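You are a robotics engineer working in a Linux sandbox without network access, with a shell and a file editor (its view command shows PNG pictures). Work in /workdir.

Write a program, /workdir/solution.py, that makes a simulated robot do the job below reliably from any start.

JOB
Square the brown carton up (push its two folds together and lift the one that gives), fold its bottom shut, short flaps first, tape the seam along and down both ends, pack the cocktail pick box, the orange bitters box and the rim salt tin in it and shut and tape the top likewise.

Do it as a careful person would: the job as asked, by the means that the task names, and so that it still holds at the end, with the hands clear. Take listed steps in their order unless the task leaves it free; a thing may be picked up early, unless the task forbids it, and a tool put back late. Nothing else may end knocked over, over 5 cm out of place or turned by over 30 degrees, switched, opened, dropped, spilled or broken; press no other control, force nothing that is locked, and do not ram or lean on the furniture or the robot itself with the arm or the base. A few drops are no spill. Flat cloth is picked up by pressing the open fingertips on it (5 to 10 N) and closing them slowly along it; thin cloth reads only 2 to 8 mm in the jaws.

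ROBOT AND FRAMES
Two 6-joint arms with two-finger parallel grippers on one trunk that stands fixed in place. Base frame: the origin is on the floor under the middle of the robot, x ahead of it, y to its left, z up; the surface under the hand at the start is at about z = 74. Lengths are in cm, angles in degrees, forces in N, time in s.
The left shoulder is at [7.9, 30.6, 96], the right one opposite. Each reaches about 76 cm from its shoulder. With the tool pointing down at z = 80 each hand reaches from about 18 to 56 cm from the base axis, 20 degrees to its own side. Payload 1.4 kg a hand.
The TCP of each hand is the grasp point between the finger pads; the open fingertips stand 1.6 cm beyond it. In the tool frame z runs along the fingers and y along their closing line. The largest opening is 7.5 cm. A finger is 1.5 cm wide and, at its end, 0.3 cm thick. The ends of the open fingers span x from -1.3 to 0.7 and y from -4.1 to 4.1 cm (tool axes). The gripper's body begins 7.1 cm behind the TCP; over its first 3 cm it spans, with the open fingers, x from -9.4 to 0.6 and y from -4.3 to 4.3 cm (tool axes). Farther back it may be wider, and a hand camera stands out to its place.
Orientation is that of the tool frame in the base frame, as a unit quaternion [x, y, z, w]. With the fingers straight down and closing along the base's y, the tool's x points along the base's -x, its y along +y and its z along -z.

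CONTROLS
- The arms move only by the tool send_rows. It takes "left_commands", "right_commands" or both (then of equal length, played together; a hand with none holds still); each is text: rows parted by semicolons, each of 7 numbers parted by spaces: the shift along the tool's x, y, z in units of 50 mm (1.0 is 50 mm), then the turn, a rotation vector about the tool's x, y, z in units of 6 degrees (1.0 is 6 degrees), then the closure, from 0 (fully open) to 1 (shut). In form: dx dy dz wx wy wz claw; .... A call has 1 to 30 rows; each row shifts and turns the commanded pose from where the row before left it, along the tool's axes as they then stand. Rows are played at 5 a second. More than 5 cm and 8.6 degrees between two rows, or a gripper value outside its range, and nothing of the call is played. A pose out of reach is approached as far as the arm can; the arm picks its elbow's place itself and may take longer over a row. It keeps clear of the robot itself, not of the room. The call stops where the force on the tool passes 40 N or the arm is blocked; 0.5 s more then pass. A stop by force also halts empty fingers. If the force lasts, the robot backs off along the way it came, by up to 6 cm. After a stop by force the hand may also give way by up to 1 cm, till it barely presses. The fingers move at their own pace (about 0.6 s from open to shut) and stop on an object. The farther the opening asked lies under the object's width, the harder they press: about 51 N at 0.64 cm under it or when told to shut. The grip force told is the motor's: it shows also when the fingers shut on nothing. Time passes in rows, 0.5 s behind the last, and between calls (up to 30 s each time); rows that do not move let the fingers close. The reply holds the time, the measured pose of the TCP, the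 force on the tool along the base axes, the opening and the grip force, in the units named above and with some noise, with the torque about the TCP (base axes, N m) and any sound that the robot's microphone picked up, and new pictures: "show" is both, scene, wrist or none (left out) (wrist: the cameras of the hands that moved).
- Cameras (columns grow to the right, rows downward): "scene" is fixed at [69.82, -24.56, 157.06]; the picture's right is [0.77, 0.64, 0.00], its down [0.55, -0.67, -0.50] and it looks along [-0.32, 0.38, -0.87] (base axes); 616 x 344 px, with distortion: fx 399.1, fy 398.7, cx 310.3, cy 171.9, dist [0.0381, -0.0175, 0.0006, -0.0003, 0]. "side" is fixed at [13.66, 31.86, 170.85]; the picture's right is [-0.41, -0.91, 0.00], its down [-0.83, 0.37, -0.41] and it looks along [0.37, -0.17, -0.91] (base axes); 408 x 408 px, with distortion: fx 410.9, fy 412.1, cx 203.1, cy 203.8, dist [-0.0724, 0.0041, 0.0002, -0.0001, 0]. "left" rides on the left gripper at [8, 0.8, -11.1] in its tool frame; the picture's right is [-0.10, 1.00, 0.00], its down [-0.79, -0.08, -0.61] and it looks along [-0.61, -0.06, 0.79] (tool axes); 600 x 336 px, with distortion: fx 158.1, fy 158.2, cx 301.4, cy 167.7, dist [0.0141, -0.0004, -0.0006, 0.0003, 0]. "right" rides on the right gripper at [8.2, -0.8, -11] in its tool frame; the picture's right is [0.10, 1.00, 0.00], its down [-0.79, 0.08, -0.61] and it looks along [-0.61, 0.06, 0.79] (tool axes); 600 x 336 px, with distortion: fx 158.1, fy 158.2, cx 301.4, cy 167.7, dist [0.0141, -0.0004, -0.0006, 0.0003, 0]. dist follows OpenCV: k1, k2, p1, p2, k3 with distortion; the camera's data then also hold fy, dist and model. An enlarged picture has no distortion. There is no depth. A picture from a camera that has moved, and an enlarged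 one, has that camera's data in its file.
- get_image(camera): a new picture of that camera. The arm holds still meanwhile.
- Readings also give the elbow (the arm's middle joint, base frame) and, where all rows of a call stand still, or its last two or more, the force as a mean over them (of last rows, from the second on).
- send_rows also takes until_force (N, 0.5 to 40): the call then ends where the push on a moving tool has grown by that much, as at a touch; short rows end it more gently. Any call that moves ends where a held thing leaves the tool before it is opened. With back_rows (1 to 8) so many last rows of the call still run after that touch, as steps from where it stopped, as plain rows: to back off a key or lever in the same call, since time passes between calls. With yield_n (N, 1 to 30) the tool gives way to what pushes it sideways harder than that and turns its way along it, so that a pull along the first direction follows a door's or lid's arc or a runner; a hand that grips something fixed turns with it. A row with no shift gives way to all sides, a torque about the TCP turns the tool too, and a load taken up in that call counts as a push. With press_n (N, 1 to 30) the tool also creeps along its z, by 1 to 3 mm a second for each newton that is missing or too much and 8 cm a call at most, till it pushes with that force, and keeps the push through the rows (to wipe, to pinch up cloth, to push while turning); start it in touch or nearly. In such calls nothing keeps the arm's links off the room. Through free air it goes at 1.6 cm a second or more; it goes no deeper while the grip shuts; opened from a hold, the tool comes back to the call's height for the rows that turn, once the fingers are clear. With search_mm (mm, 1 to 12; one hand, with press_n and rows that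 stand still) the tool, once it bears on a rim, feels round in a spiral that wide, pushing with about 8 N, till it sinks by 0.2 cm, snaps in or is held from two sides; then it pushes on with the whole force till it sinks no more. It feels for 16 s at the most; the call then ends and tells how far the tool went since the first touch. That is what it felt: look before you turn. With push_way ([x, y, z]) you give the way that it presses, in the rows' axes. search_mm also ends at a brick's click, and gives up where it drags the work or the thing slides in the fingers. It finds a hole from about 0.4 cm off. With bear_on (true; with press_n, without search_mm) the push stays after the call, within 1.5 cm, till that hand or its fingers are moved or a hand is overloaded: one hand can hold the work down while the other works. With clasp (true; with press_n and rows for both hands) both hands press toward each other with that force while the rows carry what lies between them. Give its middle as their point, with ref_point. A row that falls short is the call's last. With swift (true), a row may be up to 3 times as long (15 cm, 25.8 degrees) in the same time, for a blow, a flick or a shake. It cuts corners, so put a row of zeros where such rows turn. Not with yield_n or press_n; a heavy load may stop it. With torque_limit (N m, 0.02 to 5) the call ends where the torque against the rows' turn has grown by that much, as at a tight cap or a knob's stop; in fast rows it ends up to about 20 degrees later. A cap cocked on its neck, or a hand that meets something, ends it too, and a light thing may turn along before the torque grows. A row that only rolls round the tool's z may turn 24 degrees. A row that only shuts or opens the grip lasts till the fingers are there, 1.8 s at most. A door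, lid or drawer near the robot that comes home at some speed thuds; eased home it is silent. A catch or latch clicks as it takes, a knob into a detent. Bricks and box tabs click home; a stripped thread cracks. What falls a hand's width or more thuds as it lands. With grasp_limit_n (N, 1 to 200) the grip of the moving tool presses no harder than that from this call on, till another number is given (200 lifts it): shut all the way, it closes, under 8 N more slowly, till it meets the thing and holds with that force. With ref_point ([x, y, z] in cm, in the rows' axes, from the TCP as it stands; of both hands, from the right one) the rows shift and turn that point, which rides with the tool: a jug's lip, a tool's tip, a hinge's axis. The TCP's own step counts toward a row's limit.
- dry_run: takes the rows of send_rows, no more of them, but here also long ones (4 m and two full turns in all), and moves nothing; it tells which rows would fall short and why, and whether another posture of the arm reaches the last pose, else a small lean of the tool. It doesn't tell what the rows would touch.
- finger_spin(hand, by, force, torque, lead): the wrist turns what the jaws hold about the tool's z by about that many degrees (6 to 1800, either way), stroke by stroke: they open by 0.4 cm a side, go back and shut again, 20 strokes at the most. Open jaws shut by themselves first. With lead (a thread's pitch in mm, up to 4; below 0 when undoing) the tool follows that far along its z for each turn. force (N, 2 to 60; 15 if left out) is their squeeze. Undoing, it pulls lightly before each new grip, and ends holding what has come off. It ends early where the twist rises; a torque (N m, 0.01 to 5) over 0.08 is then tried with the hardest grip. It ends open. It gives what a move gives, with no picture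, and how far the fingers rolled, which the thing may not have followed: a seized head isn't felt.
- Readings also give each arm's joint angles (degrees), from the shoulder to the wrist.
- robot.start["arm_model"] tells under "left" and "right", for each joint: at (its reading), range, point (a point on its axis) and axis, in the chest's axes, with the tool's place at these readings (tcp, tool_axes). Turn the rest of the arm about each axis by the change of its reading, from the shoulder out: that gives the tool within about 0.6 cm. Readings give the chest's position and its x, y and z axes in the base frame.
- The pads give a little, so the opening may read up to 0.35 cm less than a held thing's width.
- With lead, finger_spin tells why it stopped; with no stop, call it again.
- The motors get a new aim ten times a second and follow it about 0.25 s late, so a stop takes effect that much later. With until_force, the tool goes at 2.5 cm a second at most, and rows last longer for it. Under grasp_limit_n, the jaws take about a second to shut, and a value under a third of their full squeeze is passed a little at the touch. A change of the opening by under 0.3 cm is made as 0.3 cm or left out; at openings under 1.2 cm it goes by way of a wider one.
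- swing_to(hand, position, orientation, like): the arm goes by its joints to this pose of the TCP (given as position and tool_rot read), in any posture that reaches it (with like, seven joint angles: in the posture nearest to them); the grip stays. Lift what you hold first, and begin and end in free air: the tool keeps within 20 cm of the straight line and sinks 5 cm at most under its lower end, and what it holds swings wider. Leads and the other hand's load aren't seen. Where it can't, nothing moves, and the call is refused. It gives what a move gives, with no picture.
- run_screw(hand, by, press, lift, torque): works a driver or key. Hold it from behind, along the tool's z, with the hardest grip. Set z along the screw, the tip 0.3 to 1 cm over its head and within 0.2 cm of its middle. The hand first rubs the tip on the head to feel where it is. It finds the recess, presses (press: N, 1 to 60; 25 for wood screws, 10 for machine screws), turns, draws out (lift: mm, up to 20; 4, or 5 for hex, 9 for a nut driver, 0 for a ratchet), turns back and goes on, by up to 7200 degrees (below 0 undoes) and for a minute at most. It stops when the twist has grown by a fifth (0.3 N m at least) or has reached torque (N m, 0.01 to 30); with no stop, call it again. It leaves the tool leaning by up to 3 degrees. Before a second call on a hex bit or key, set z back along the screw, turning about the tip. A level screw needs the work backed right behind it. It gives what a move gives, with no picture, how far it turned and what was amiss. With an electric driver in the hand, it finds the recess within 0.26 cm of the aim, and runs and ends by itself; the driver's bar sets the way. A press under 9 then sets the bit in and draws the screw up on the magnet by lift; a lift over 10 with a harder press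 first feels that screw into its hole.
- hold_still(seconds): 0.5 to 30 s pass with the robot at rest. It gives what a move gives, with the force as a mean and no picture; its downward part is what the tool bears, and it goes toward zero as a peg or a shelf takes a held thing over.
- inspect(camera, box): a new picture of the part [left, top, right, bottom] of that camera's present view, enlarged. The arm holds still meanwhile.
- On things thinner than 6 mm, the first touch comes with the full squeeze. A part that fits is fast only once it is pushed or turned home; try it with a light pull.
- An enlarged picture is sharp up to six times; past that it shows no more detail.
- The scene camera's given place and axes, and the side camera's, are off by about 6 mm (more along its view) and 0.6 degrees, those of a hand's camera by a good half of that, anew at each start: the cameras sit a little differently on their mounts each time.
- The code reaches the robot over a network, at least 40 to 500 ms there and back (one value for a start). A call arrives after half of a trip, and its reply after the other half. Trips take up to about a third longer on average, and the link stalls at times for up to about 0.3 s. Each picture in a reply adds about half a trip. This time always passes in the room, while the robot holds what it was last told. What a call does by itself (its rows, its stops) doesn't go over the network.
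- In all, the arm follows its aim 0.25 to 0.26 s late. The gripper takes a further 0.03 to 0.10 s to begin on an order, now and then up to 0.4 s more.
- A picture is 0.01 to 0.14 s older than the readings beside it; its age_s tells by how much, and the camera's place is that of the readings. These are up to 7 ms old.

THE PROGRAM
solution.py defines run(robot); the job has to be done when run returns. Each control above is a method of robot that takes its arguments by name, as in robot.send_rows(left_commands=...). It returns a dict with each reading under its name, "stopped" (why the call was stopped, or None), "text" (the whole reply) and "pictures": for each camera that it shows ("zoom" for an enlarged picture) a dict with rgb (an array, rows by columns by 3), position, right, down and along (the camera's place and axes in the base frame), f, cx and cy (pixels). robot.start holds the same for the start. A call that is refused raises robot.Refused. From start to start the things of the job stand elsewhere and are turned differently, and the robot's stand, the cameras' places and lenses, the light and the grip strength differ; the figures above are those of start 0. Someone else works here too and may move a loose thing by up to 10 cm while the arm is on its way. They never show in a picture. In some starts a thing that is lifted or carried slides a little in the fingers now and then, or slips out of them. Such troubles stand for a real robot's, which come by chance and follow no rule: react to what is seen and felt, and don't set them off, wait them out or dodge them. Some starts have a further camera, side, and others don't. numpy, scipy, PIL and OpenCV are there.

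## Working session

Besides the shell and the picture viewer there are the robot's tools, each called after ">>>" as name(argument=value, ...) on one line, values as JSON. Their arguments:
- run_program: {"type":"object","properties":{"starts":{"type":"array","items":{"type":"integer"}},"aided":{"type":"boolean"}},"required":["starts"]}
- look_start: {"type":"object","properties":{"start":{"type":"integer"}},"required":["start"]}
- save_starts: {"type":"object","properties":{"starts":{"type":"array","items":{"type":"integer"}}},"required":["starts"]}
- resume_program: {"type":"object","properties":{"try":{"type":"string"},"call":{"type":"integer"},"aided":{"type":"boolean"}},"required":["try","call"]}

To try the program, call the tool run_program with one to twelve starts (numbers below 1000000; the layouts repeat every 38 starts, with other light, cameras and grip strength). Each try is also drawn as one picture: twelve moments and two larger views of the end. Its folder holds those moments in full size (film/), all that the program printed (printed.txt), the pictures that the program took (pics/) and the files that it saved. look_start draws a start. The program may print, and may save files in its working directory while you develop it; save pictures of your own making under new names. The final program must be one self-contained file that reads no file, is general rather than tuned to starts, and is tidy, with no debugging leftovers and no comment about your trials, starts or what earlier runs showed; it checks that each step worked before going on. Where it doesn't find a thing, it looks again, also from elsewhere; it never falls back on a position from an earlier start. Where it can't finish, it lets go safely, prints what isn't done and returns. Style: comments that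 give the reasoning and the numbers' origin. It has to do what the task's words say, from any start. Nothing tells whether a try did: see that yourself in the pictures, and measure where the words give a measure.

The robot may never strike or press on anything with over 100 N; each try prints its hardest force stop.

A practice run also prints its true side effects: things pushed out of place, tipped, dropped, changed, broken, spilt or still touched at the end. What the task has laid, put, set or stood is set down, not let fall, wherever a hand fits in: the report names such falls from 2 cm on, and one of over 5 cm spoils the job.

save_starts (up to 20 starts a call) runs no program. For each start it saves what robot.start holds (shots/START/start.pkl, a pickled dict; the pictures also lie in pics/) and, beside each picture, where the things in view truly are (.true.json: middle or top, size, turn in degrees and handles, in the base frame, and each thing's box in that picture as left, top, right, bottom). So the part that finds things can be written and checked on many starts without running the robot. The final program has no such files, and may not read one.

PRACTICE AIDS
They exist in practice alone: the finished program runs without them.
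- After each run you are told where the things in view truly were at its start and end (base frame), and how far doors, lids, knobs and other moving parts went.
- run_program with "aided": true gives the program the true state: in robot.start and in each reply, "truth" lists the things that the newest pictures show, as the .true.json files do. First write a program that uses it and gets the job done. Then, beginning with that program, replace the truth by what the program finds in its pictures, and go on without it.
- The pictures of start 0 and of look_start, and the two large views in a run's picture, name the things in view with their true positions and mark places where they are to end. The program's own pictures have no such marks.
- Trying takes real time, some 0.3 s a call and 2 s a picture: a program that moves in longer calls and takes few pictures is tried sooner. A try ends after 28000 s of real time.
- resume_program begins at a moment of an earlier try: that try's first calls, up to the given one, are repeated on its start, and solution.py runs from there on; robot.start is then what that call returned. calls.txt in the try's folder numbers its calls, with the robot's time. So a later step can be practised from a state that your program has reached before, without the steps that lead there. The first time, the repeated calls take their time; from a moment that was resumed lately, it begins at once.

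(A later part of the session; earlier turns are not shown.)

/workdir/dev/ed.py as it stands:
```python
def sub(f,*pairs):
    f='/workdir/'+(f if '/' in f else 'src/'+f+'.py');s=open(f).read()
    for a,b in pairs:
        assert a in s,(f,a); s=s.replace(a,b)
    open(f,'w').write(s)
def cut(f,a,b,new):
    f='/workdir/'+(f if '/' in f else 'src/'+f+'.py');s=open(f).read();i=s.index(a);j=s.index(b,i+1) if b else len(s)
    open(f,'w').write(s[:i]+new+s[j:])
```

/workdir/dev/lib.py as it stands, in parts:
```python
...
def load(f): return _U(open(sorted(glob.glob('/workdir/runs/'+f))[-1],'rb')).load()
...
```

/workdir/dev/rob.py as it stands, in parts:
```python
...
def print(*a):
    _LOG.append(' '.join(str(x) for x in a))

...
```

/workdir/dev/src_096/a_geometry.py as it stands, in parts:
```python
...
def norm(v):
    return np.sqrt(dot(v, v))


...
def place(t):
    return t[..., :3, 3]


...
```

```bash
cd /workdir; ls; wc -l src/*.py; cat dev/B; ls dev | head -150 | tr '\n' ' '
```

```text
dev
pics
runs
shots
solution.py
src
start0
view
   130 src/a_geometry.py
   124 src/b_arms.py
   159 src/c_things.py
   224 src/d_seeing.py
    76 src/e_paths.py
   127 src/f_rig.py
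   268 src/g_bench.py
   226 src/h_survey.py
   328 src/i_carton.py
   226 src/j_square.py
   165 src/k_fold.py
   246 src/l_handle.py
   262 src/m_tape.py
    91 src/n_pack.py
    42 src/z_job.py
  2694 total
#!/usr/bin/env python3
"""B exp.py [run checkpoint]: src + hook + exp -> solution.py"""
import sys,glob,base64
s=''.join(open(f).read() for f in sorted(glob.glob('/workdir/src/*.py')))+open('/workdir/dev/hook.py').read()
state,call=None,0
if len(sys.argv)>2:
    f=sorted(glob.glob(f'/workdir/runs/{sys.argv[2]}*/cp_{sys.argv[3]}_*.pkl'))[-1];state=base64.b64encode(open(f,'rb').read());call=int(f[:-4].split('_')[-1]);print(f)
s+=f'STATE={state!r}\nCALL={call}\nFROM={(sys.argv[3] if state else None)!r}\n'+open('/workdir/dev/'+sys.argv[1]).read()
compile(s,'s','exec');open('/workdir/solution.py','w').write(s)
```

```bash
cd /workdir; cat dev/hook.py; cat dev/x3.py dev/one.py dev/two.py dev/full.py; cat src/z_job.py
```

```text
# ================= dev hook
import pickle, base64, traceback, time as _time, sys as _sys, io as _io
np.set_printoptions(precision=1, suppress=True, linewidth=2200)
_LOG = []
class Spy:
    def __init__(s, robot, n=0):
        s.r, s.n, s.start, s.Refused, s.truth, s.now, s.calls = robot, n, robot.start, robot.Refused, {}, {}, []
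        s.take(robot.start)
    def take(s, r):
        s.now = {t['name']: t for t in r.get('truth', [])}; s.truth.update(s.now)
    def __getattr__(s, k):
        f = getattr(s.r, k)
        def g(**kw):
            s.n += 1
            r = f(**kw); s.take(r)
            s.calls.append((s.n, k, {a: b for a, b in r.items() if a not in ('pictures', 'text')}))
            if r.get('heard'): note('   heard', r['heard'])
            return r
        return g
def note(*a):
    _LOG.append('%d ' % SPY.n + ' '.join('%.2f' % x if isinstance(x, float) else str(x) for x in a))
    if isinstance(SPY, Spy): open('log.txt', 'a').write(_LOG[-1] + '\n')
def ctruth():
    T = SPY.now
    a = lambda k: '%d' % round(T['brown carton ' + k]['now']) if 'brown carton ' + k in T else '-'
    c = T.get('brown carton', {})
    return ' '.join(str(x) for x in ['|C', *c.get('centre', []), 'y', c.get('yaw'), 't', c.get('tilt'), 'W', a('left wall'), 'b', *[a(k + ' bottom flap') for k in ('left', 'right', 'front', 'back')], 't', *[a(k + ' top flap') for k in ('left', 'right', 'front', 'back')]])
class _P(pickle.Pickler):
    def persistent_id(s, o):
        if isinstance(o, Spy): return 'SPY'
        if isinstance(o, type) and globals().get(o.__name__) is o and o.__module__ == __name__: return o.__name__
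class _U(pickle.Unpickler):
    def persistent_load(s, k): return globals()[k]
def dumps(o):
    b = _io.BytesIO(); _P(b).dump(o); return b.getvalue()
def loads(b): return _U(_io.BytesIO(b)).load()
def checkpoint(bench, name):
    note('== checkpoint', name); open(f'cp_{name}_{SPY.n}.pkl', 'wb').write(dumps(bench))
def zoom(bench, cam, P, half):
    v = bench.rig.view(cam); u, w = v.project(np.array(P, float)); r = half * v.focus[0] / norm(P - place(v.eye)); H, W = v.rgb.shape[:2]
    SPY.inspect(camera=cam, box=[int(max(u - r, 0)), int(max(w - r, 0)), int(min(u + r, W)), int(min(w + r, H))])
VIEWS = []
_view = Rig.view
def view_(s, *a, **k):
    v = _view(s, *a, **k); np.save('v%d.npy' % len(VIEWS), cv2.imencode('.png', np.uint8(v.rgb.clip(0, 255)))[1]); v.call = SPY.n; v.truth = dict(SPY.now); w = View.__new__(View); w.__dict__.update(v.__dict__, rgb=None, chroma=None); VIEWS.append(w); return v
Rig.view = view_
def run(robot):
    global SPY
    SPY = Spy(robot, CALL)
    try:
        if STATE:
            bench = loads(base64.b64decode(STATE))
            for o, k, v in ((bench, 'held', {}), (bench, 'packed', {}), (bench, 'homes', {}), (bench.rig, 'borne', {h: [] for h in HANDS})): o.__dict__.setdefault(k, v)
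        else:
            bench = Bench(Rig(SPY))
        main(bench)
    except Exception:
        note('FAIL', ' < '.join('%s:%d' % (f.name, f.lineno) for f in traceback.extract_tb(_sys.exc_info()[2])[:0:-1]), repr(_sys.exc_info()[1]))
    finally:
        for i, v in enumerate(VIEWS): v.rgb = np.load('v%d.npy' % i); __import__('os').remove('v%d.npy' % i)
        open('views.pkl', 'wb').write(dumps(VIEWS)); open('end.pkl', 'wb').write(dumps(bench))
        open('log.txt', 'w').write('\n'.join(_LOG) + '\n'); pickle.dump((SPY.calls, SPY.truth), open('calls.pkl', 'wb'))
def cerr(frame, opening):
    T = SPY.now; W = np.array([place(frame @ wall_frame(i, opening)) for i in range(4)]); out = []
    for k in ('brown carton', 'brown carton back wall', 'brown carton left wall', 'brown carton right wall'):
        if k in T: d = W - T[k]['centre']; out.append(d[norm(d).argmin()])
    return 'err %s %.1f ' % (np.mean(out, 0), norm(np.array(out)).max()) + ctruth() if out else ''
def trace(bench, plans, a, b, every=1, frame=None, speed=5):
    for i in range(a, b, every):
        j = min(i + every, b); bench.play(plans, STEPS[i:j], speed)
        R = (bench.poses[CARTON] if frame is None else frame)[:3, :3]
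        note(j - 1, *[(at(bench.rig.tool(p.hand), p.stroke.touch) - at(p.frames[j - 1] @ p.tools[j - 1], p.stroke.touch)) @ R for p in plans], ctruth())
def terr(name, t):
    T = SPY.now.get('red tape gun' if name == TAPE_GUN else name) or SPY.now.get(name)
    return 'err %s %.1f' % (place(t) - T['centre'], wrap(2 * (heading(t) - T.get('yaw', 0))) / 2) if T else ''
_position = position
def position(bench, planning):
    open(f'cp_at{SPY.n}_{SPY.n}.pkl', 'wb').write(dumps(bench)); return _position(bench, planning)
def fine(bench, plans, a, n, frame=None):
    """from step a-1 to a in n parts"""
    K = bench.poses[CARTON]
    for s in np.linspace(0, 1, n + 1)[1:]:
        mix = lambda t: t[a - 1] * (1 - s) + t[a] * s
        bench.rig.move({p.hand: [mix(bench.postures(p))] for p in plans}, 5, {p.hand: [(p.stroke.touch, p.frames[a][:3, :3] @ mix(p.stroke.forces))] for p in plans}, {p.hand: mix(p.stroke.widths) for p in plans})
        note(*[at(inv(K) @ bench.rig.tool(p.hand), p.stroke.touch) for p in plans], ctruth())
def where():
    return ' < '.join('%s:%d' % (f.name, f.lineno) for f in traceback.extract_tb(_sys.exc_info()[2])[:0:-1])
def job(bench, a=0, b=99):
    rig = bench.rig; t0 = _time.time()
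    if FROM:
        rig.reply = SPY.start; a = bench.__dict__.get('stage', a)
    for i, (what, step) in list(enumerate(JOB))[a:b]:
        bench.stage = i; open(f'cp_s{i}_{SPY.n}.pkl', 'wb').write(dumps(bench)); note(f'== s{i}', what, '%.0fs' % (_time.time() - t0), 'cpu %.0f' % _time.process_time())
        if mishap := persist(bench, step):
            note('GAVE UP', what, mishap); break
    else: note('DONE %.0fs' % (_time.time() - t0))
    bench.draw_back()
    for c in bench.rig.seats: zoom(bench, c, place(bench.poses[CARTON]), 17)
BIAS = .1
def main(bench):
    bench.rig.reply = SPY.start
    for k in range(3):
        if FROM == 's1' or k: slide_clear(bench); checkpoint(bench, 'sq%d' % k)
        open_out(bench, .15, 3)
        if bench.folds['opening'] > 50: break
def main(bench): job(bench, b=bench.stage + 1)
def main(bench): job(bench, b=2)
def main(bench): job(bench)


# ---------------------------------------------------------------- the job

JOB = [("find the things", survey),
       ("square the carton up", square_up),
       ("fold its bottom shut", fold_shut),
       ("tape the bottom", tape_seam),
       ("turn it over", turn_over),
       *[(f"pack the {name}", functools.partial(put_in, name=name)) for name in GOODS],
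       ("fold its top shut", fold_shut),
       ("tape the top", tape_seam),
       ("put the tape gun back", put_gun_back)]


def persist(bench, step):
    """Do a step, taking stock after each mishap. Returns the last mishap if it cannot be done."""
    mishap = None
    for _ in range(6):
        try:
            if mishap and step is not survey:
                empty_hands(bench)
                bench.draw_back()
                look(bench)
            step(bench)
            return None
        except (Trouble, bench.rig.robot.Refused) as reason:
            note('MISHAP', repr(reason), where())
            mishap = reason
    return mishap


def run(robot):
    bench = Bench(Rig(robot))
    for done, (_, step) in enumerate(JOB):
        if mishap := persist(bench, step):
            with contextlib.suppress(Trouble, robot.Refused):
                empty_hands(bench)
            print(f"Stopped: {mishap}. Not done: " + "; ".join(what for what, _ in JOB[done:]))
            break
    if CARTON in bench.poses:
        bench.draw_back()
```

```bash
cd /workdir; cat src/j_square.py
```

```text
# ---------------------------------------------------------------- squaring up
# These strokes are laid out on the table under the carton's lower long wall, with y along the
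# flat carton. Its left fold lies on the table; the right one stands 0.6 cm off it, and gives.

RIGHT_CREASE = vec(0, -10.5, THICK)
BLUNT, STOP = 48, 135  # from which opening on a fold is too blunt to wedge in open jaws, and how far the carton opens
FEELING, SETTING, RELEASE = 1, 7, 4  # the step that feels the table, the steps that set the tips in the folds, and those of letting go
TIP_CORNERS = np.array([(x, y, 0) for x in (-.6, .6) for y in (-.3, .3)])
SIDE = {LEFT: 1, RIGHT: -1}
SWEEP = np.concatenate([edge_points(carton_model(opening)[4:])[::2] - ahead_of_middle(opening) for opening in (20, 35, 60, 90)])  # where the flaps pass
LEADING = {hand: TIP + (.6, -.3 * SIDE[hand], 0) for hand in HANDS}


def in_the_fold(hand, y, z, yaw, pitch, lean, roll=0):
    """The tool with a corner of its tip in the middle of a fold."""
    side = SIDE[hand]
    return shift(0, y, z) @ ry(pitch) @ rz(side * yaw) @ rx(-side * lean) @ DOWN @ rz(-side * roll) @ pose(-LEADING[hand])


def folds_at(opening):
    """Where the folds are, as (y, z). Past square, the carton rocks up on its right crease."""
    left = RIGHT_CREASE + at(rx(max(opening - 90, 0)), 21 * EY)
    right = RIGHT_CREASE + at(rx(-min(opening, 90)), -15 * EY)
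    return left[1:], right[1:]


def pointed_turns(hand):
    """The turns in which one corner of the tip leads, and the others leave room for the groove of the fold as it turns."""
    turns = np.array(choices(range(-30, 61, 15), range(-75, 31, 15), (28, 36, 45, 55), range(-30, 61, 15)))
    _, y, z = at(in_the_fold(hand, 0, 0, *turns), TIP + TIP_CORNERS).T
    behind, ridges = SIDE[hand] * y, at(in_the_fold(hand, 0, 0, *turns), RIDGES)
    pointed = (np.sort(behind, 0)[1] > .15) & (angle(SIDE[hand] * ridges[..., 1], ridges[..., 2]).min(1) > 16)
    return turns[:, pointed & (z.min(0) > -.4) & ((z + {LEFT: 1.2, RIGHT: .7}[hand] * behind).min(0) > -.01)]


def forked_turns():
    """The turns in which the right hand's open fingers are one above the other, the upper one a little ahead."""
    turns = np.array(choices((-15, 10, 30, 50), range(-45, 16, 15), (48, 58, 68), (-25, 0, 25, 50)))
    x, y, z = in_the_fold(RIGHT, 0, 0, *turns)[:, :3, 1].T
    return turns[:, (np.abs(x) < .45) & (np.abs(angle(y, z) - 28) < 12)]


def stages(start):
    return [opening for opening in (10, 20, 35, 50, 70, 90, 105, 120, STOP) if opening > start + 3]


@functools.cache
def squeeze(hand, start, higher):
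    """Push on the folds, lift the right one, and follow the folds as they near each other.

    The flat walls are only 0.3 cm out of line, so it gives only to a hard push just between its two
    layers. The right tip is set so much higher than its fold should be. Once that has given, it is lifted ahead
    of its arc, so that the carton hangs between the tips and both push straight into their grooves.
    Heights up to 0 count from touching the table. A blunt right fold is taken by the open jaws.
    The creases spring back by a third, so the carton is pressed to its stop.
    """
    forked, openings = start >= BLUNT, SETTING * [start] + stages(start) + [120, 105, 90, 90]
    lefts, rights = np.array([folds_at(opening) for opening in openings]).transpose(1, 0, 2)
    pushes = np.interp(openings, (10, 20, 35, 120, STOP), (np.interp(start, (3, 8), (24, 13)), 10, 6, 5, 10))
    pushes[:SETTING - 1], pushes[-RELEASE:] = (0, 0, 0, 0, 0, 1), 0
    lefts[-1], rights[-1] = (13.5, 3), (-14, 17.5)
    lefts[:SETTING] = [(11.7, 3), (11.7, -1.1), (11.7, .9), (11.1, .9)] + 3 * [(11, 0)]
    if forked:
        rights += [(np.interp(opening, (50, 70, 90), (1.8, .9, .3)), -.6) for opening in openings]
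        rights[:5] += np.outer((5, 5, 5, 3, 1.5), (-cos(start / 2), sin(start / 2)))
    else:
        rights[:, 1] += np.interp(openings, (start + 8, start + 18, 70, 90), (0, 1, 1.2, 0))
        rights[:SETTING] = [(-26.7, 3), (-26.7, -1.1)] + [rights[0] + (y, higher) for y in (-1.2, -.8, -.5, 1, .5)]
    turns = forked_turns() if forked and hand == RIGHT else pointed_turns(hand)
    floor = -at(in_the_fold(hand, 0, 0, *turns), TIP + TIP_CORNERS)[..., 2].min(1)
    table, tools, scenes, forces = pose(ahead_of_middle(start)) @ inv(LYING), [], [], []
    for opening, push, *tips in zip(openings, pushes, lefts, rights):
        mine, other = tips[::SIDE[hand]]
        z = mine[1] + floor if mine[1] <= 0 else np.maximum(mine[1], floor + .15)  # a tip that is pushed along the table jams
        tools.append(table @ in_the_fold(hand, mine[0], z, *turns))
        rocked = pose(RIGHT_CREASE) @ rx(max(opening - 90, 0)) @ pose(-RIGHT_CREASE)
        scenes.append(moved(table @ rocked @ LYING @ pose(-ahead_of_middle(opening)), carton_model(opening)))
        bearing = .2 * (mine[1] <= 0) * EZ  # on the table, lest the tip ride up
        forces.append(push * (vec(0, *unit(other - mine)) - bearing) @ LYING[:3, :3])
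    return Stroke(table_of(tools), scenes, 2.6 * (forked and hand == RIGHT), forces, LEADING[hand], 4 + 2 * forked,
                  turns[1] / 300 - turns[3] / 300 - np.abs(turns[2] - 45) / 100)


def feel_table(bench, plans):
    """Correct the plans by the height at which their fingertips seem to be when they touch the table."""
    probes = aloft = [copy.copy(plan) for plan in plans]
    for rise in [1.7] + 7 * [-.21]:
        for probe in aloft:
            probe.frames = shift(0, 0, rise) @ probe.frames
        if aloft:
            bench.play(probes, [FEELING], speed=4)
        aloft = [probe for probe in aloft if bench.rig.force(probe.hand)[2] < 7]  # the joints' friction shows as up to 4 N
    for plan in plans:
        error = lowest(bench.rig.tool(plan.hand), TIP + TIP_CORNERS) + bench.rig.force(plan.hand)[2] / 200 - TABLE  # the links give
        note('felt', plan.hand, error, bench.rig.reply[plan.hand + '_ft_force'])
        if abs(error) > .9:
            raise Blocked("a fingertip does not meet the table where it should")
        plan.frames = shift(0, 0, error) @ plan.frames


@functools.cache
def drag(hand, opening):
    """The pads at the fingers' ends press the carton flat, and take it along."""
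    turn, clear = any_way([13]), 3.5 + 15 * sin(opening)
    way, x, y = choices(range(len(turn)), (-9, -4, 0, 4, 9), (6, 13))
    heights = np.array([clear] + 8 * [.9] + [clear])
    return Stroke(table_of([inv(LYING) @ tips_at(x, SIDE[hand] * y, z, turn[way.astype(int)]) for z in heights]),
                  len(heights) * [carton_model(2)], forces=np.outer(-7 * (heights < 2), LYING[2, :3]), liking=(y - np.abs(x)) / 60)


def gape(bench):
    """The carton's opening, for planning. It comes pressed flat to 2 degrees."""
    return 2 if bench.folds["opening"] < 4 else min(bench.folds["opening"], 90)


def squeezing(bench, frame, higher=0.):
    room = gaps(at(opened(bench, frame, 90), SWEEP), bench.solids(CARTON) + bench.walls + TRUNK).min()
    if room < 0:
        return -1, ()
    merit, plans = both_plans(bench, [squeeze(hand, gape(bench), higher) for hand in HANDS], frame)
    return min(merit, .3 + room / 1.5), plans


def dragging(bench, start, goal):
    way = between(start, goal, 7)
    if carton_room(bench, way).min() < min(.9, carton_room(bench, start), carton_room(bench, goal)) - .1:
        return -1, ()
    return both_plans(bench, [drag(hand, gape(bench)) for hand in HANDS], np.concatenate([[start, start], way, [goal]]))


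def nudging(bench, model, goal):
    """The plans in which both hands press on the gift board beside the goods, and slide it to the goal."""
    t, turn, heights = bench.poses[GIFT_BOARD], any_way([15]), vec(6, *8 * [.35], 6)
    way, x, y = choices(range(len(turn)), (-6.5, 0, 6.5), (4.5, 12.5))
    y, turn = y * np.sign(t[1, 1]), turn[way.astype(int)]
    strokes = [Stroke(table_of([tips_at(x, SIDE[hand] * y, BOARD / 2 + z, turn) for z in heights]), len(heights) * [model],
                      forces=np.outer(heights < 1, -9 * EZ), liking=np.abs(y) / 30) for hand in HANDS]
    return both_plans(bench, strokes, np.concatenate([[t, t], between(t, goal, 5), 3 * [goal]]), GIFTS)[1]


def nudge_gift_board(bench):
    """Shift the board by 4 cm away from the carton, and turn it across the table. That still counts as in its place."""
    home = bench.homes[GIFT_BOARD] = bench.poses[GIFT_BOARD]
    model = [part for name in GIFTS for part in moved(inv(home) @ bench.poses[name], MODELS[name])]
    along = bench.off_table[0][1][:3, 1]
    x, y, _ = 4 * along * np.sign(along @ (place(home) - place(bench.poses[CARTON])))
    goal = slid(home, (x, y, np.clip(wrap(2 * (angle(y, x) - heading(home))) / 2, -22, 22)))
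    for _ in range(4):
        t = bench.poses[GIFT_BOARD]
        if norm(place(t) - place(goal)) < .7 or not (plans := nudging(bench, model, goal)):
            return
        bench.ready(*plans)
        with bench.attempt(plans):
            bench.play(plans, STEPS[:2], speed=4)
            bench.follow(plans, STEPS[2:-2])
            bench.play(plans, STEPS[-2:])
        bench.draw_back()
        found, _ = find(model, pictures(bench), place(goal), 5, heading(between(t, goal, 4)), bench.solids(*GIFTS))
        note('board', place(found) - place(home), heading(found) - heading(home), terr(GIFT_BOARD, found))
        bench.poses.update({name: found @ inv(t) @ bench.poses[name] for name in GIFTS})


def slide_clear(bench):
    """Slide the carton to where both hands can get at its folds, if they cannot here."""
    for _ in range(4):
        frame = bench.poses[CARTON]
        if (merit := squeezing(bench, frame)[0]) > FAIR:
            return
        judges = [lambda goal: squeezing(bench, goal)[0], lambda goal: dragging(bench, frame, goal)[0] + .2]
        goal, better = best_spot(bench, judges, np.arange(-50, 51, 10), .85, .2)
        note('slide', merit, better, place(frame), goal is not None and (place(goal), wrap(heading(goal, 1) - heading(frame, 1))))
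        if max(merit, better) < .75 and GIFT_BOARD not in bench.homes:
            nudge_gift_board(bench)
            continue
        if goal is None or better < merit + .15:
            return
        plans = begin(bench, lambda start: dragging(bench, start, goal), "slide it")
        with bench.attempt(plans):
            bench.play(plans, STEPS[:2], speed=4)
            bench.follow(plans, STEPS[2:-1])
            bench.play(plans, STEPS[-2:])
        set_carton(bench, plans[0].frames[-1])
        look(bench, skew=bench.folds["opening"] / 2, alternatives=[dict(frame=frame)])


def has_opened(bench, opening):
    """Tell whether the carton is seen to be about that far open between the tips."""
    def model(x):
        return moved(opened(bench, bench.poses[CARTON], opening + x[6]) @ nudge(x), carton_model(opening + x[6]))

    x, share, _ = fit(model, (1, 2, 2, 5, 4, 4, 8), pictures(bench), bench.solids(CARTON), (2.5, 1.5, .8, .4, .3))
    note('opened', opening, share, x, ctruth())
    return share > .4 and norm(x[3:] - (0, 0, 0, 5)) < 10  # the tips press it 5 degrees beyond their aim


def open_out(bench, higher, seconds):
    """One try at squeezing the lying carton open. If it rises as one plate or a tip slips off, it is lowered again."""
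    halts = [(step, opening) for step, opening in enumerate(stages(gape(bench)), SETTING) if opening in (35, 70, STOP)]
    plans = begin(bench, lambda frame: squeezing(bench, frame, higher), "square it up", skew=.01)
    with bench.attempt(plans):
        feel_table(bench, [plan for plan in plans if not plan.stroke.widths.any()])
        for (done, _), (step, opening) in itertools.pairwise([(FEELING, 0)] + halts):
            bench.play(plans, STEPS[done + 1:step + 1], speed=4.5)
            if opening < STOP and not has_opened(bench, opening):
                bench.play(plans, [*range(step, FEELING, -1), 0], speed=4)
                break
        else:
            bench.rig.robot.hold_still(seconds=seconds)  # the creases set with time
            note(ctruth())
            bench.play(plans, STEPS[-RELEASE:], speed=7)
    look(bench, skew=10, alternatives=shears(bench))


def square_up(bench):
    seconds = 3
    for higher in (.15, .3, 0, .15, -.15):
        if bench.folds["opening"] < 50:
            slide_clear(bench)
        open_out(bench, higher, seconds)
        if bench.folds["opening"] > 80:
            return
        if bench.folds["opening"] > 65:
            seconds = min(3 * seconds, 30)
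    raise Trouble("the carton does not open")
```

```bash
cd /workdir/dev; ls ../runs | tail -14; ./B x3.py 099_start237 s1; cat A; cat S
```

```text
092_start258
092_start263
093_start228
094_start263
095_start263
096_start263
097_start263
098_start263
099_start237
099_start275
099_start301
099_start339
100_start237
101_start237
/workdir/runs/099_start237/cp_s1_64.pkl
#!/bin/bash
# A run from to [width] [f]: compact aided log
awk -v a=$2 -v b=$3 '$1+0>=a && $1+0<=b' /workdir/runs/$1/log.txt | sed -E 's/err \[[^]]*\] //; s/\[\] *//; s/\.\]/]/g; s/[(),'"'"']//g; s/array|np\.float64//g; s/  +/ /g; s/\[ /[/g; s/ \]/]/g; s/ \[left right\]//' | grep -v "${5:-follow}\|heard rip$\|heard rip rip\|^[0-9]* *$\|mend\|look \[[0-9. ]\{1,4\}\] \[[-0. 123]*\]" | cut -c1-${4:-150}
#!/bin/bash
# S run: one short summary per start
for d in /workdir/runs/$1*; do echo "$(basename $d): $(grep '== s' $d/log.txt | awk '{printf "%s@%s ", $3, $1}') $(grep '== s' $d/log.txt | tail -1 | grep -o '[0-9]*s cpu.*')"; grep "MISHAP\|BLOCKED\|GAVE\|DONE\|FAIL\|False" $d/log.txt | cut -c1-${2:-150} | head -${3:-4}; done
```

>>> resume_program(try="099_start237", call=64, aided=true)

```text
start 237: the program ran to its end; ended at 341 s after 139 calls; force stops 0; side effects: gift board was pushed out of place; picture: runs/102_start237/film.png
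truly, at the start (base frame, cm): cocktail pick box middle [48.6, -1.2, 76.0], turned 33.0 degrees; brown carton inside top [23.6, -13.0, 81.8], turned -139.0 degrees; orange bitters box middle [43.7, 6.4, 76.9], turned 33.0 degrees; rim salt tin middle [53.7, -9.0, 76.8], turned 33.0 degrees; brown carton left bottom flap middle [23.1, -8.0, 74.8], turned to 0.0 degrees (shut 90.0, open 0.0); brown carton front top flap middle [32.4, -23.0, 74.2], turned to 0.0 degrees (shut 90.0, open 0.0); brown carton left top flap middle [34.4, -20.7, 74.8], turned to 0.0 degrees (shut 90.0, open 0.0); brown carton back top flap middle [21.2, -32.9, 75.1], turned to 0.0 degrees (shut 90.0, open 0.0); brown carton front bottom flap middle [20.6, -9.7, 74.2], turned to 0.0 degrees (shut 90.0, open 0.0); brown carton left wall middle [28.8, -14.3, 74.8], turned to 2.0 degrees (shut 90.0, open 0.0); brown carton back wall middle [15.3, -26.3, 75.1], turned to 178.0 degrees (shut 90.0, open 0.0); carton leaflet middle [50.1, -49.7, 87.3], turned -142.0 degrees; gift board middle [48.9, -1.6, 74.4], turned 33.0 degrees; brown carton back bottom flap middle [9.4, -19.6, 75.1], turned to 0.0 degrees (shut 90.0, open 0.0)
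truly, at the end (base frame, cm): brown carton middle [29.6, -12.0, 74.2], turned -88.0 degrees; cocktail pick box middle [52.9, 1.3, 76.0], turned 46.0 degrees; orange bitters box middle [46.5, 7.6, 76.9], turned 46.0 degrees; rim salt tin middle [59.6, -5.2, 76.8], turned 46.0 degrees; brown carton left wall middle [29.3, -1.2, 81.9], turned to 90.2 degrees (shut 90.0, open 0.0); brown carton left bottom flap middle [20.8, -1.5, 81.9], turned to 0.3 degrees (shut 90.0, open 0.0); brown carton left top flap middle [37.8, -1.0, 81.9], turned to 0.4 degrees (shut 90.0, open 0.0); brown carton right wall middle [29.9, -22.6, 81.9], turned to 90.2 degrees (shut 90.0, open 0.0); brown carton back wall middle [29.6, -11.9, 89.5], turned to 89.8 degrees (shut 90.0, open 0.0); brown carton right bottom flap middle [21.4, -22.8, 81.9], turned to 0.8 degrees (shut 90.0, open 0.0); brown carton right top flap middle [38.4, -22.3, 81.9], turned to 0.6 degrees (shut 90.0, open 0.0); brown carton back bottom flap middle [20.7, -12.2, 89.6], turned to -0.4 degrees (shut 90.0, open 0.0); brown carton back top flap middle [38.5, -11.6, 89.6], turned to -0.2 degrees (shut 90.0, open 0.0); brown carton front bottom flap middle [20.7, -12.2, 74.2], turned to 0.0 degrees (shut 90.0, open 0.0); brown carton front top flap middle [38.5, -11.7, 74.2], turned to -0.0 degrees (shut 90.0, open 0.0); gift board middle [53.3, 1.0, 74.4], turned 46.0 degrees
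truly, parts that move: brown carton left bottom flap turns from 90 (shut) to 0 (open) degrees: 0 at the start, 0 to 0.3 on the way, 0.3 at the end; brown carton front top flap turns from 90 (shut) to 0 (open) degrees: 0 at the start, 0 to 0 on the way, -0 at the end; brown carton left top flap turns from 90 (shut) to 0 (open) degrees: 0 at the start, 0 to 0.4 on the way, 0.4 at the end; brown carton back top flap turns from 90 (shut) to 0 (open) degrees: 0 at the start, -0.3 to 0.6 on the way, -0.2 at the end; brown carton front bottom flap turns from 90 (shut) to 0 (open) degrees: 0 at the start, 0 to 0.1 on the way, 0 at the end; brown carton left wall turns from 90 (shut) to 0 (open) degrees: 2 at the start, 2 to 135 on the way, 90.2 at the end; brown carton back wall turns from 90 (shut) to 0 (open) degrees: 178 at the start, 45 to 178 on the way, 89.8 at the end; brown carton back bottom flap turns from 90 (shut) to 0 (open) degrees: 0 at the start, -0.5 to 0 on the way, -0.4 at the end
```

```bash
cd /workdir/dev; ./A 102_start237 60 210 200 | head -60; python3 - <<'E'
import pickle
calls,truth=pickle.load(open('/workdir/runs/102_start237/calls.pkl','rb'))
last=None
for n,k,r in calls:
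    for t in r.get('truth',[]):
        if t['name']=='gift board':
            c=(t['centre'],t.get('yaw'))
            if c!=last: print(n,k,c)
            last=c
E
```

```text
64 slide -1 0.35 [21.7 -21.4 81.8] [30. -22.8 81.8] 48.79999999999998
81 board [3.5 2.4 0.] 11.93 -0.3
97 board [4.3 2.6 0.] 13.09 -0.2
113 board [4.3 2.6 0.] 13.08 -0.2
129 board [4.4 2.6 0.] 13.01 -0.3
129 slide -1 0.75 [21.7 -21.4 81.8] [32. -19.3 81.8] 52.79999999999998
129 slide it 0.55
149 look [7.4 -0.5] [-0.4 -1.1] 2.44 1.0 |C 30.5 -12.6 74.2 y -88.0 t 0 W 2 b 0 - 0 0 t 0 - 0 0
149 == checkpoint sq0
149 square it up 0.58
161 felt left -0.07 [-1.6 4.0 7.4]
161 felt right -0.15 [-3.8 -3.0 13.2]
162 BLOCKED row 10 row 10: the arm would meet the robots body; short by 0.9 cm and 3.0 degrees |C 30.6 -12.1 74.2 y -88.0 t 0 W 2 b 0 0 0 0 t 0 - 0 0
164 heard thud
171 look [8.5 1.1 1.2 1.5 2.4 6.9 7.9 8.] [-1.1 2.6] 2.05 0.9 |C 29.3 -10.0 74.2 y -87.0 t 0 W 2 b 0 - 0 0 t 0 - 0 0
171 == checkpoint sq1
171 square it up 0.56
184 felt left -0.07 [0.6 5.2 8.1]
184 felt right -0.06 [-0.4 -2.0 8.2]
190 opened 35 0.89 [0.3 -0.8 -0.2 -1.6 0.2 -1.3 6.5] |C 29.8 -10.7 74.4 y -89.0 t 1 W 42 b 0 1 0 0 t 0 1 0 0
195 opened 70 0.84 [1.1 -1.2 -0.3 -0.2 -1.5 0.3 6.5] |C 30.1 -11.1 75.0 y -88.0 t 2 W 76 b 0 1 0 0 t 0 1 - 0
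198 |C 29.8 -13.0 81.5 y -91.0 t 41 W 135 b 0 1 0 0 t 0 1 - 0
203 look [1.6 6.4 6.3 6.5 5.9 7.2 2.1 1.4] [-0.1 5.6] 90.20 0.9 |C 29.6 -12.0 74.2 y -88.0 t 0 W 90 b 0 1 0 0 t 0 1 0 0
66 send_rows ([48.9, -1.6, 74.4], 33.0)
70 send_rows ([51.3, 0.0, 74.4], 41.0)
73 send_rows ([52.4, 0.8, 74.4], 45.0)
86 send_rows ([52.9, 0.9, 74.4], 45.0)
87 send_rows ([53.2, 0.9, 74.4], 46.0)
90 send_rows ([53.2, 1.0, 74.4], 46.0)
91 send_rows ([53.2, 0.9, 74.4], 46.0)
103 send_rows ([53.3, 1.0, 74.4], 46.0)
```

```bash
cd /workdir/dev; cat > e_tmp.py <<'E'
from ed import *
sub('j_square',
 ('"""Shift the board by 4 cm away from the carton, and turn it across the table. That still counts as in its place."""',
  '"""Shift the board by 3 to 4 cm away from the carton, and turn it across the table. Up to 5 cm counts as in its place."""'),
 ('x, y, _ = 4 * along','x, y, _ = 3.7 * along'),
 ('if norm(place(t) - place(goal)) < .7 or not','if norm(place(t) - place(home)) > 2.8 or not'))
E
python3 e_tmp.py; ./B x3.py 099_start301 s1
```

```text
/workdir/runs/099_start301/cp_s1_64.pkl
```

>>> resume_program(try="099_start301", call=64, aided=true)

```text
start 301: the program ran to its end; ended at 330 s after 103 calls; force stops 0; side effects: none; picture: runs/103_start301/film.png
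truly, at the start (base frame, cm): cocktail pick box middle [44.6, 3.4, 76.0], turned 16.0 degrees; brown carton inside top [22.5, -15.4, 81.8], turned -125.0 degrees; orange bitters box middle [42.1, 12.1, 76.9], turned 16.0 degrees; rim salt tin middle [47.2, -5.5, 76.8], turned 16.0 degrees; brown carton left top flap middle [34.8, -20.4, 74.8], turned to 0.0 degrees (shut 90.0, open 0.0); brown carton front top flap middle [33.4, -23.1, 74.2], turned to 0.0 degrees (shut 90.0, open 0.0); brown carton back top flap middle [24.8, -35.3, 75.1], turned to 0.0 degrees (shut 90.0, open 0.0); brown carton left wall middle [27.9, -15.5, 74.8], turned to 2.0 degrees (shut 90.0, open 0.0); brown carton left bottom flap middle [21.0, -10.6, 74.8], turned to 0.0 degrees (shut 90.0, open 0.0); brown carton back wall middle [17.5, -30.2, 75.1], turned to 178.0 degrees (shut 90.0, open 0.0); carton leaflet middle [52.1, -49.1, 87.3], turned -140.0 degrees; brown carton front bottom flap middle [18.9, -12.8, 74.2], turned to 0.0 degrees (shut 90.0, open 0.0); gift board middle [44.8, 3.0, 74.4], turned 16.0 degrees; brown carton back bottom flap middle [10.3, -25.1, 75.1], turned to 0.0 degrees (shut 90.0, open 0.0)
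truly, at the end (base frame, cm): brown carton middle [29.6, -13.2, 74.2], turned -91.0 degrees; cocktail pick box middle [48.0, 6.1, 76.0], turned 31.0 degrees; orange bitters box middle [43.4, 13.8, 76.9], turned 31.0 degrees; rim salt tin middle [53.3, 1.1, 76.8], turned 32.0 degrees; brown carton left wall middle [29.8, -2.5, 81.9], turned to 90.4 degrees (shut 90.0, open 0.0); brown carton left top flap middle [38.3, -2.6, 81.9], turned to 0.0 degrees (shut 90.0, open 0.0); brown carton left bottom flap middle [21.3, -2.3, 81.9], turned to 0.0 degrees (shut 90.0, open 0.0); brown carton right wall middle [29.4, -23.8, 81.9], turned to 90.4 degrees (shut 90.0, open 0.0); brown carton right top flap middle [37.9, -24.0, 81.9], turned to -0.0 degrees (shut 90.0, open 0.0); brown carton right bottom flap middle [20.9, -23.7, 81.9], turned to -0.0 degrees (shut 90.0, open 0.0); brown carton back wall middle [29.6, -13.1, 89.5], turned to 89.6 degrees (shut 90.0, open 0.0); brown carton back top flap middle [38.5, -13.2, 89.5], turned to 0.0 degrees (shut 90.0, open 0.0); brown carton back bottom flap middle [20.7, -12.9, 89.5], turned to 0.0 degrees (shut 90.0, open 0.0); brown carton front bottom flap middle [20.7, -13.0, 74.2], turned to 0.3 degrees (shut 90.0, open 0.0); gift board middle [48.2, 5.6, 74.4], turned 31.0 degrees; carton leaflet middle [52.1, -49.1, 87.3], turned -140.0 degrees
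truly, parts that move: brown carton left top flap turns from 90 (shut) to 0 (open) degrees: 0 at the start, 0 to 0 on the way, 0 at the end; brown carton front top flap turns from 90 (shut) to 0 (open) degrees: 0 at the start, 0 to 0.1 on the way, 0.1 at the end; brown carton back top flap turns from 90 (shut) to 0 (open) degrees: 0 at the start, 0 to 0 on the way, 0 at the end; brown carton left wall turns from 90 (shut) to 0 (open) degrees: 2 at the start, 2 to 135 on the way, 90.4 at the end; brown carton left bottom flap turns from 90 (shut) to 0 (open) degrees: 0 at the start, 0 to 0 on the way, 0 at the end; brown carton back wall turns from 90 (shut) to 0 (open) degrees: 178 at the start, 45 to 178 on the way, 89.6 at the end; brown carton front bottom flap turns from 90 (shut) to 0 (open) degrees: 0 at the start, 0 to 0.3 on the way, 0.3 at the end; brown carton back bottom flap turns from 90 (shut) to 0 (open) degrees: 0 at the start, 0 to 0 on the way, 0 at the end
```

```bash
cd /workdir/dev; ./A 103_start301 60 310 170 | head -60
```

```text
64 slide -1 0.20 [22. -23.8 81.8] False
81 board [2.3 1. 0.] 7.89 0.3
97 board [3.4 2.7 0.] 14.50 
97 slide -1 0.69 [22. -23.8 81.8] [30.5 -20. 81.8] 34.0
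97 slide it 0.49
116 look [9.3 -0.5] [-0.9 -1.2] 2.49 0.4 |C y None t None W 2 b 0 - 0 0 t 0 - 0 0
116 slide -1 0.81 [29.6 -21.3 81.8] [30.1 -19.6 81.8] 5.600000000000023
116 slide it 1.00
136 look [9.6 9.1] [-0.4 -0.8] 2.49 0.4 |C 29.7 -13.2 74.2 y -92.0 t 0 W 2 b 0 - 0 0 t 0 - 0 0
136 == checkpoint sq0
136 square it up 0.58
148 felt left -0.12 [-1.4 8.6 11.6]
148 felt right 0.04 [0.2 -2.6 8.0]
154 opened 35 0.94 [0.6 -0.3 -0.1 -1.2 0.6 -0.9 4.3] |C 29.8 -13.5 74.6 y -93.0 t 1 W 40 b 0 0 0 0 t 0 0 0 0
159 opened 70 0.95 [1.1 -1.1 -0.1 -0.6 -0.3 -1.3 6.3] |C 29.9 -14.1 75.2 y -92.0 t 1 W 76 b 0 0 0 0 t 0 0 0 0
162 |C 29.8 -16.0 81.4 y -92.0 t 42 W 135 b 0 0 0 0 t 0 0 0 0
167 look [2.7 7.6 7.6 7.6 3.8 3.8 3.7 1.] [0.1 7.5] 90.76 0.4 |C 29.6 -13.2 74.2 y -91.0 t 0 W 90 b 0 0 0 0 t 0 0 - 0
```

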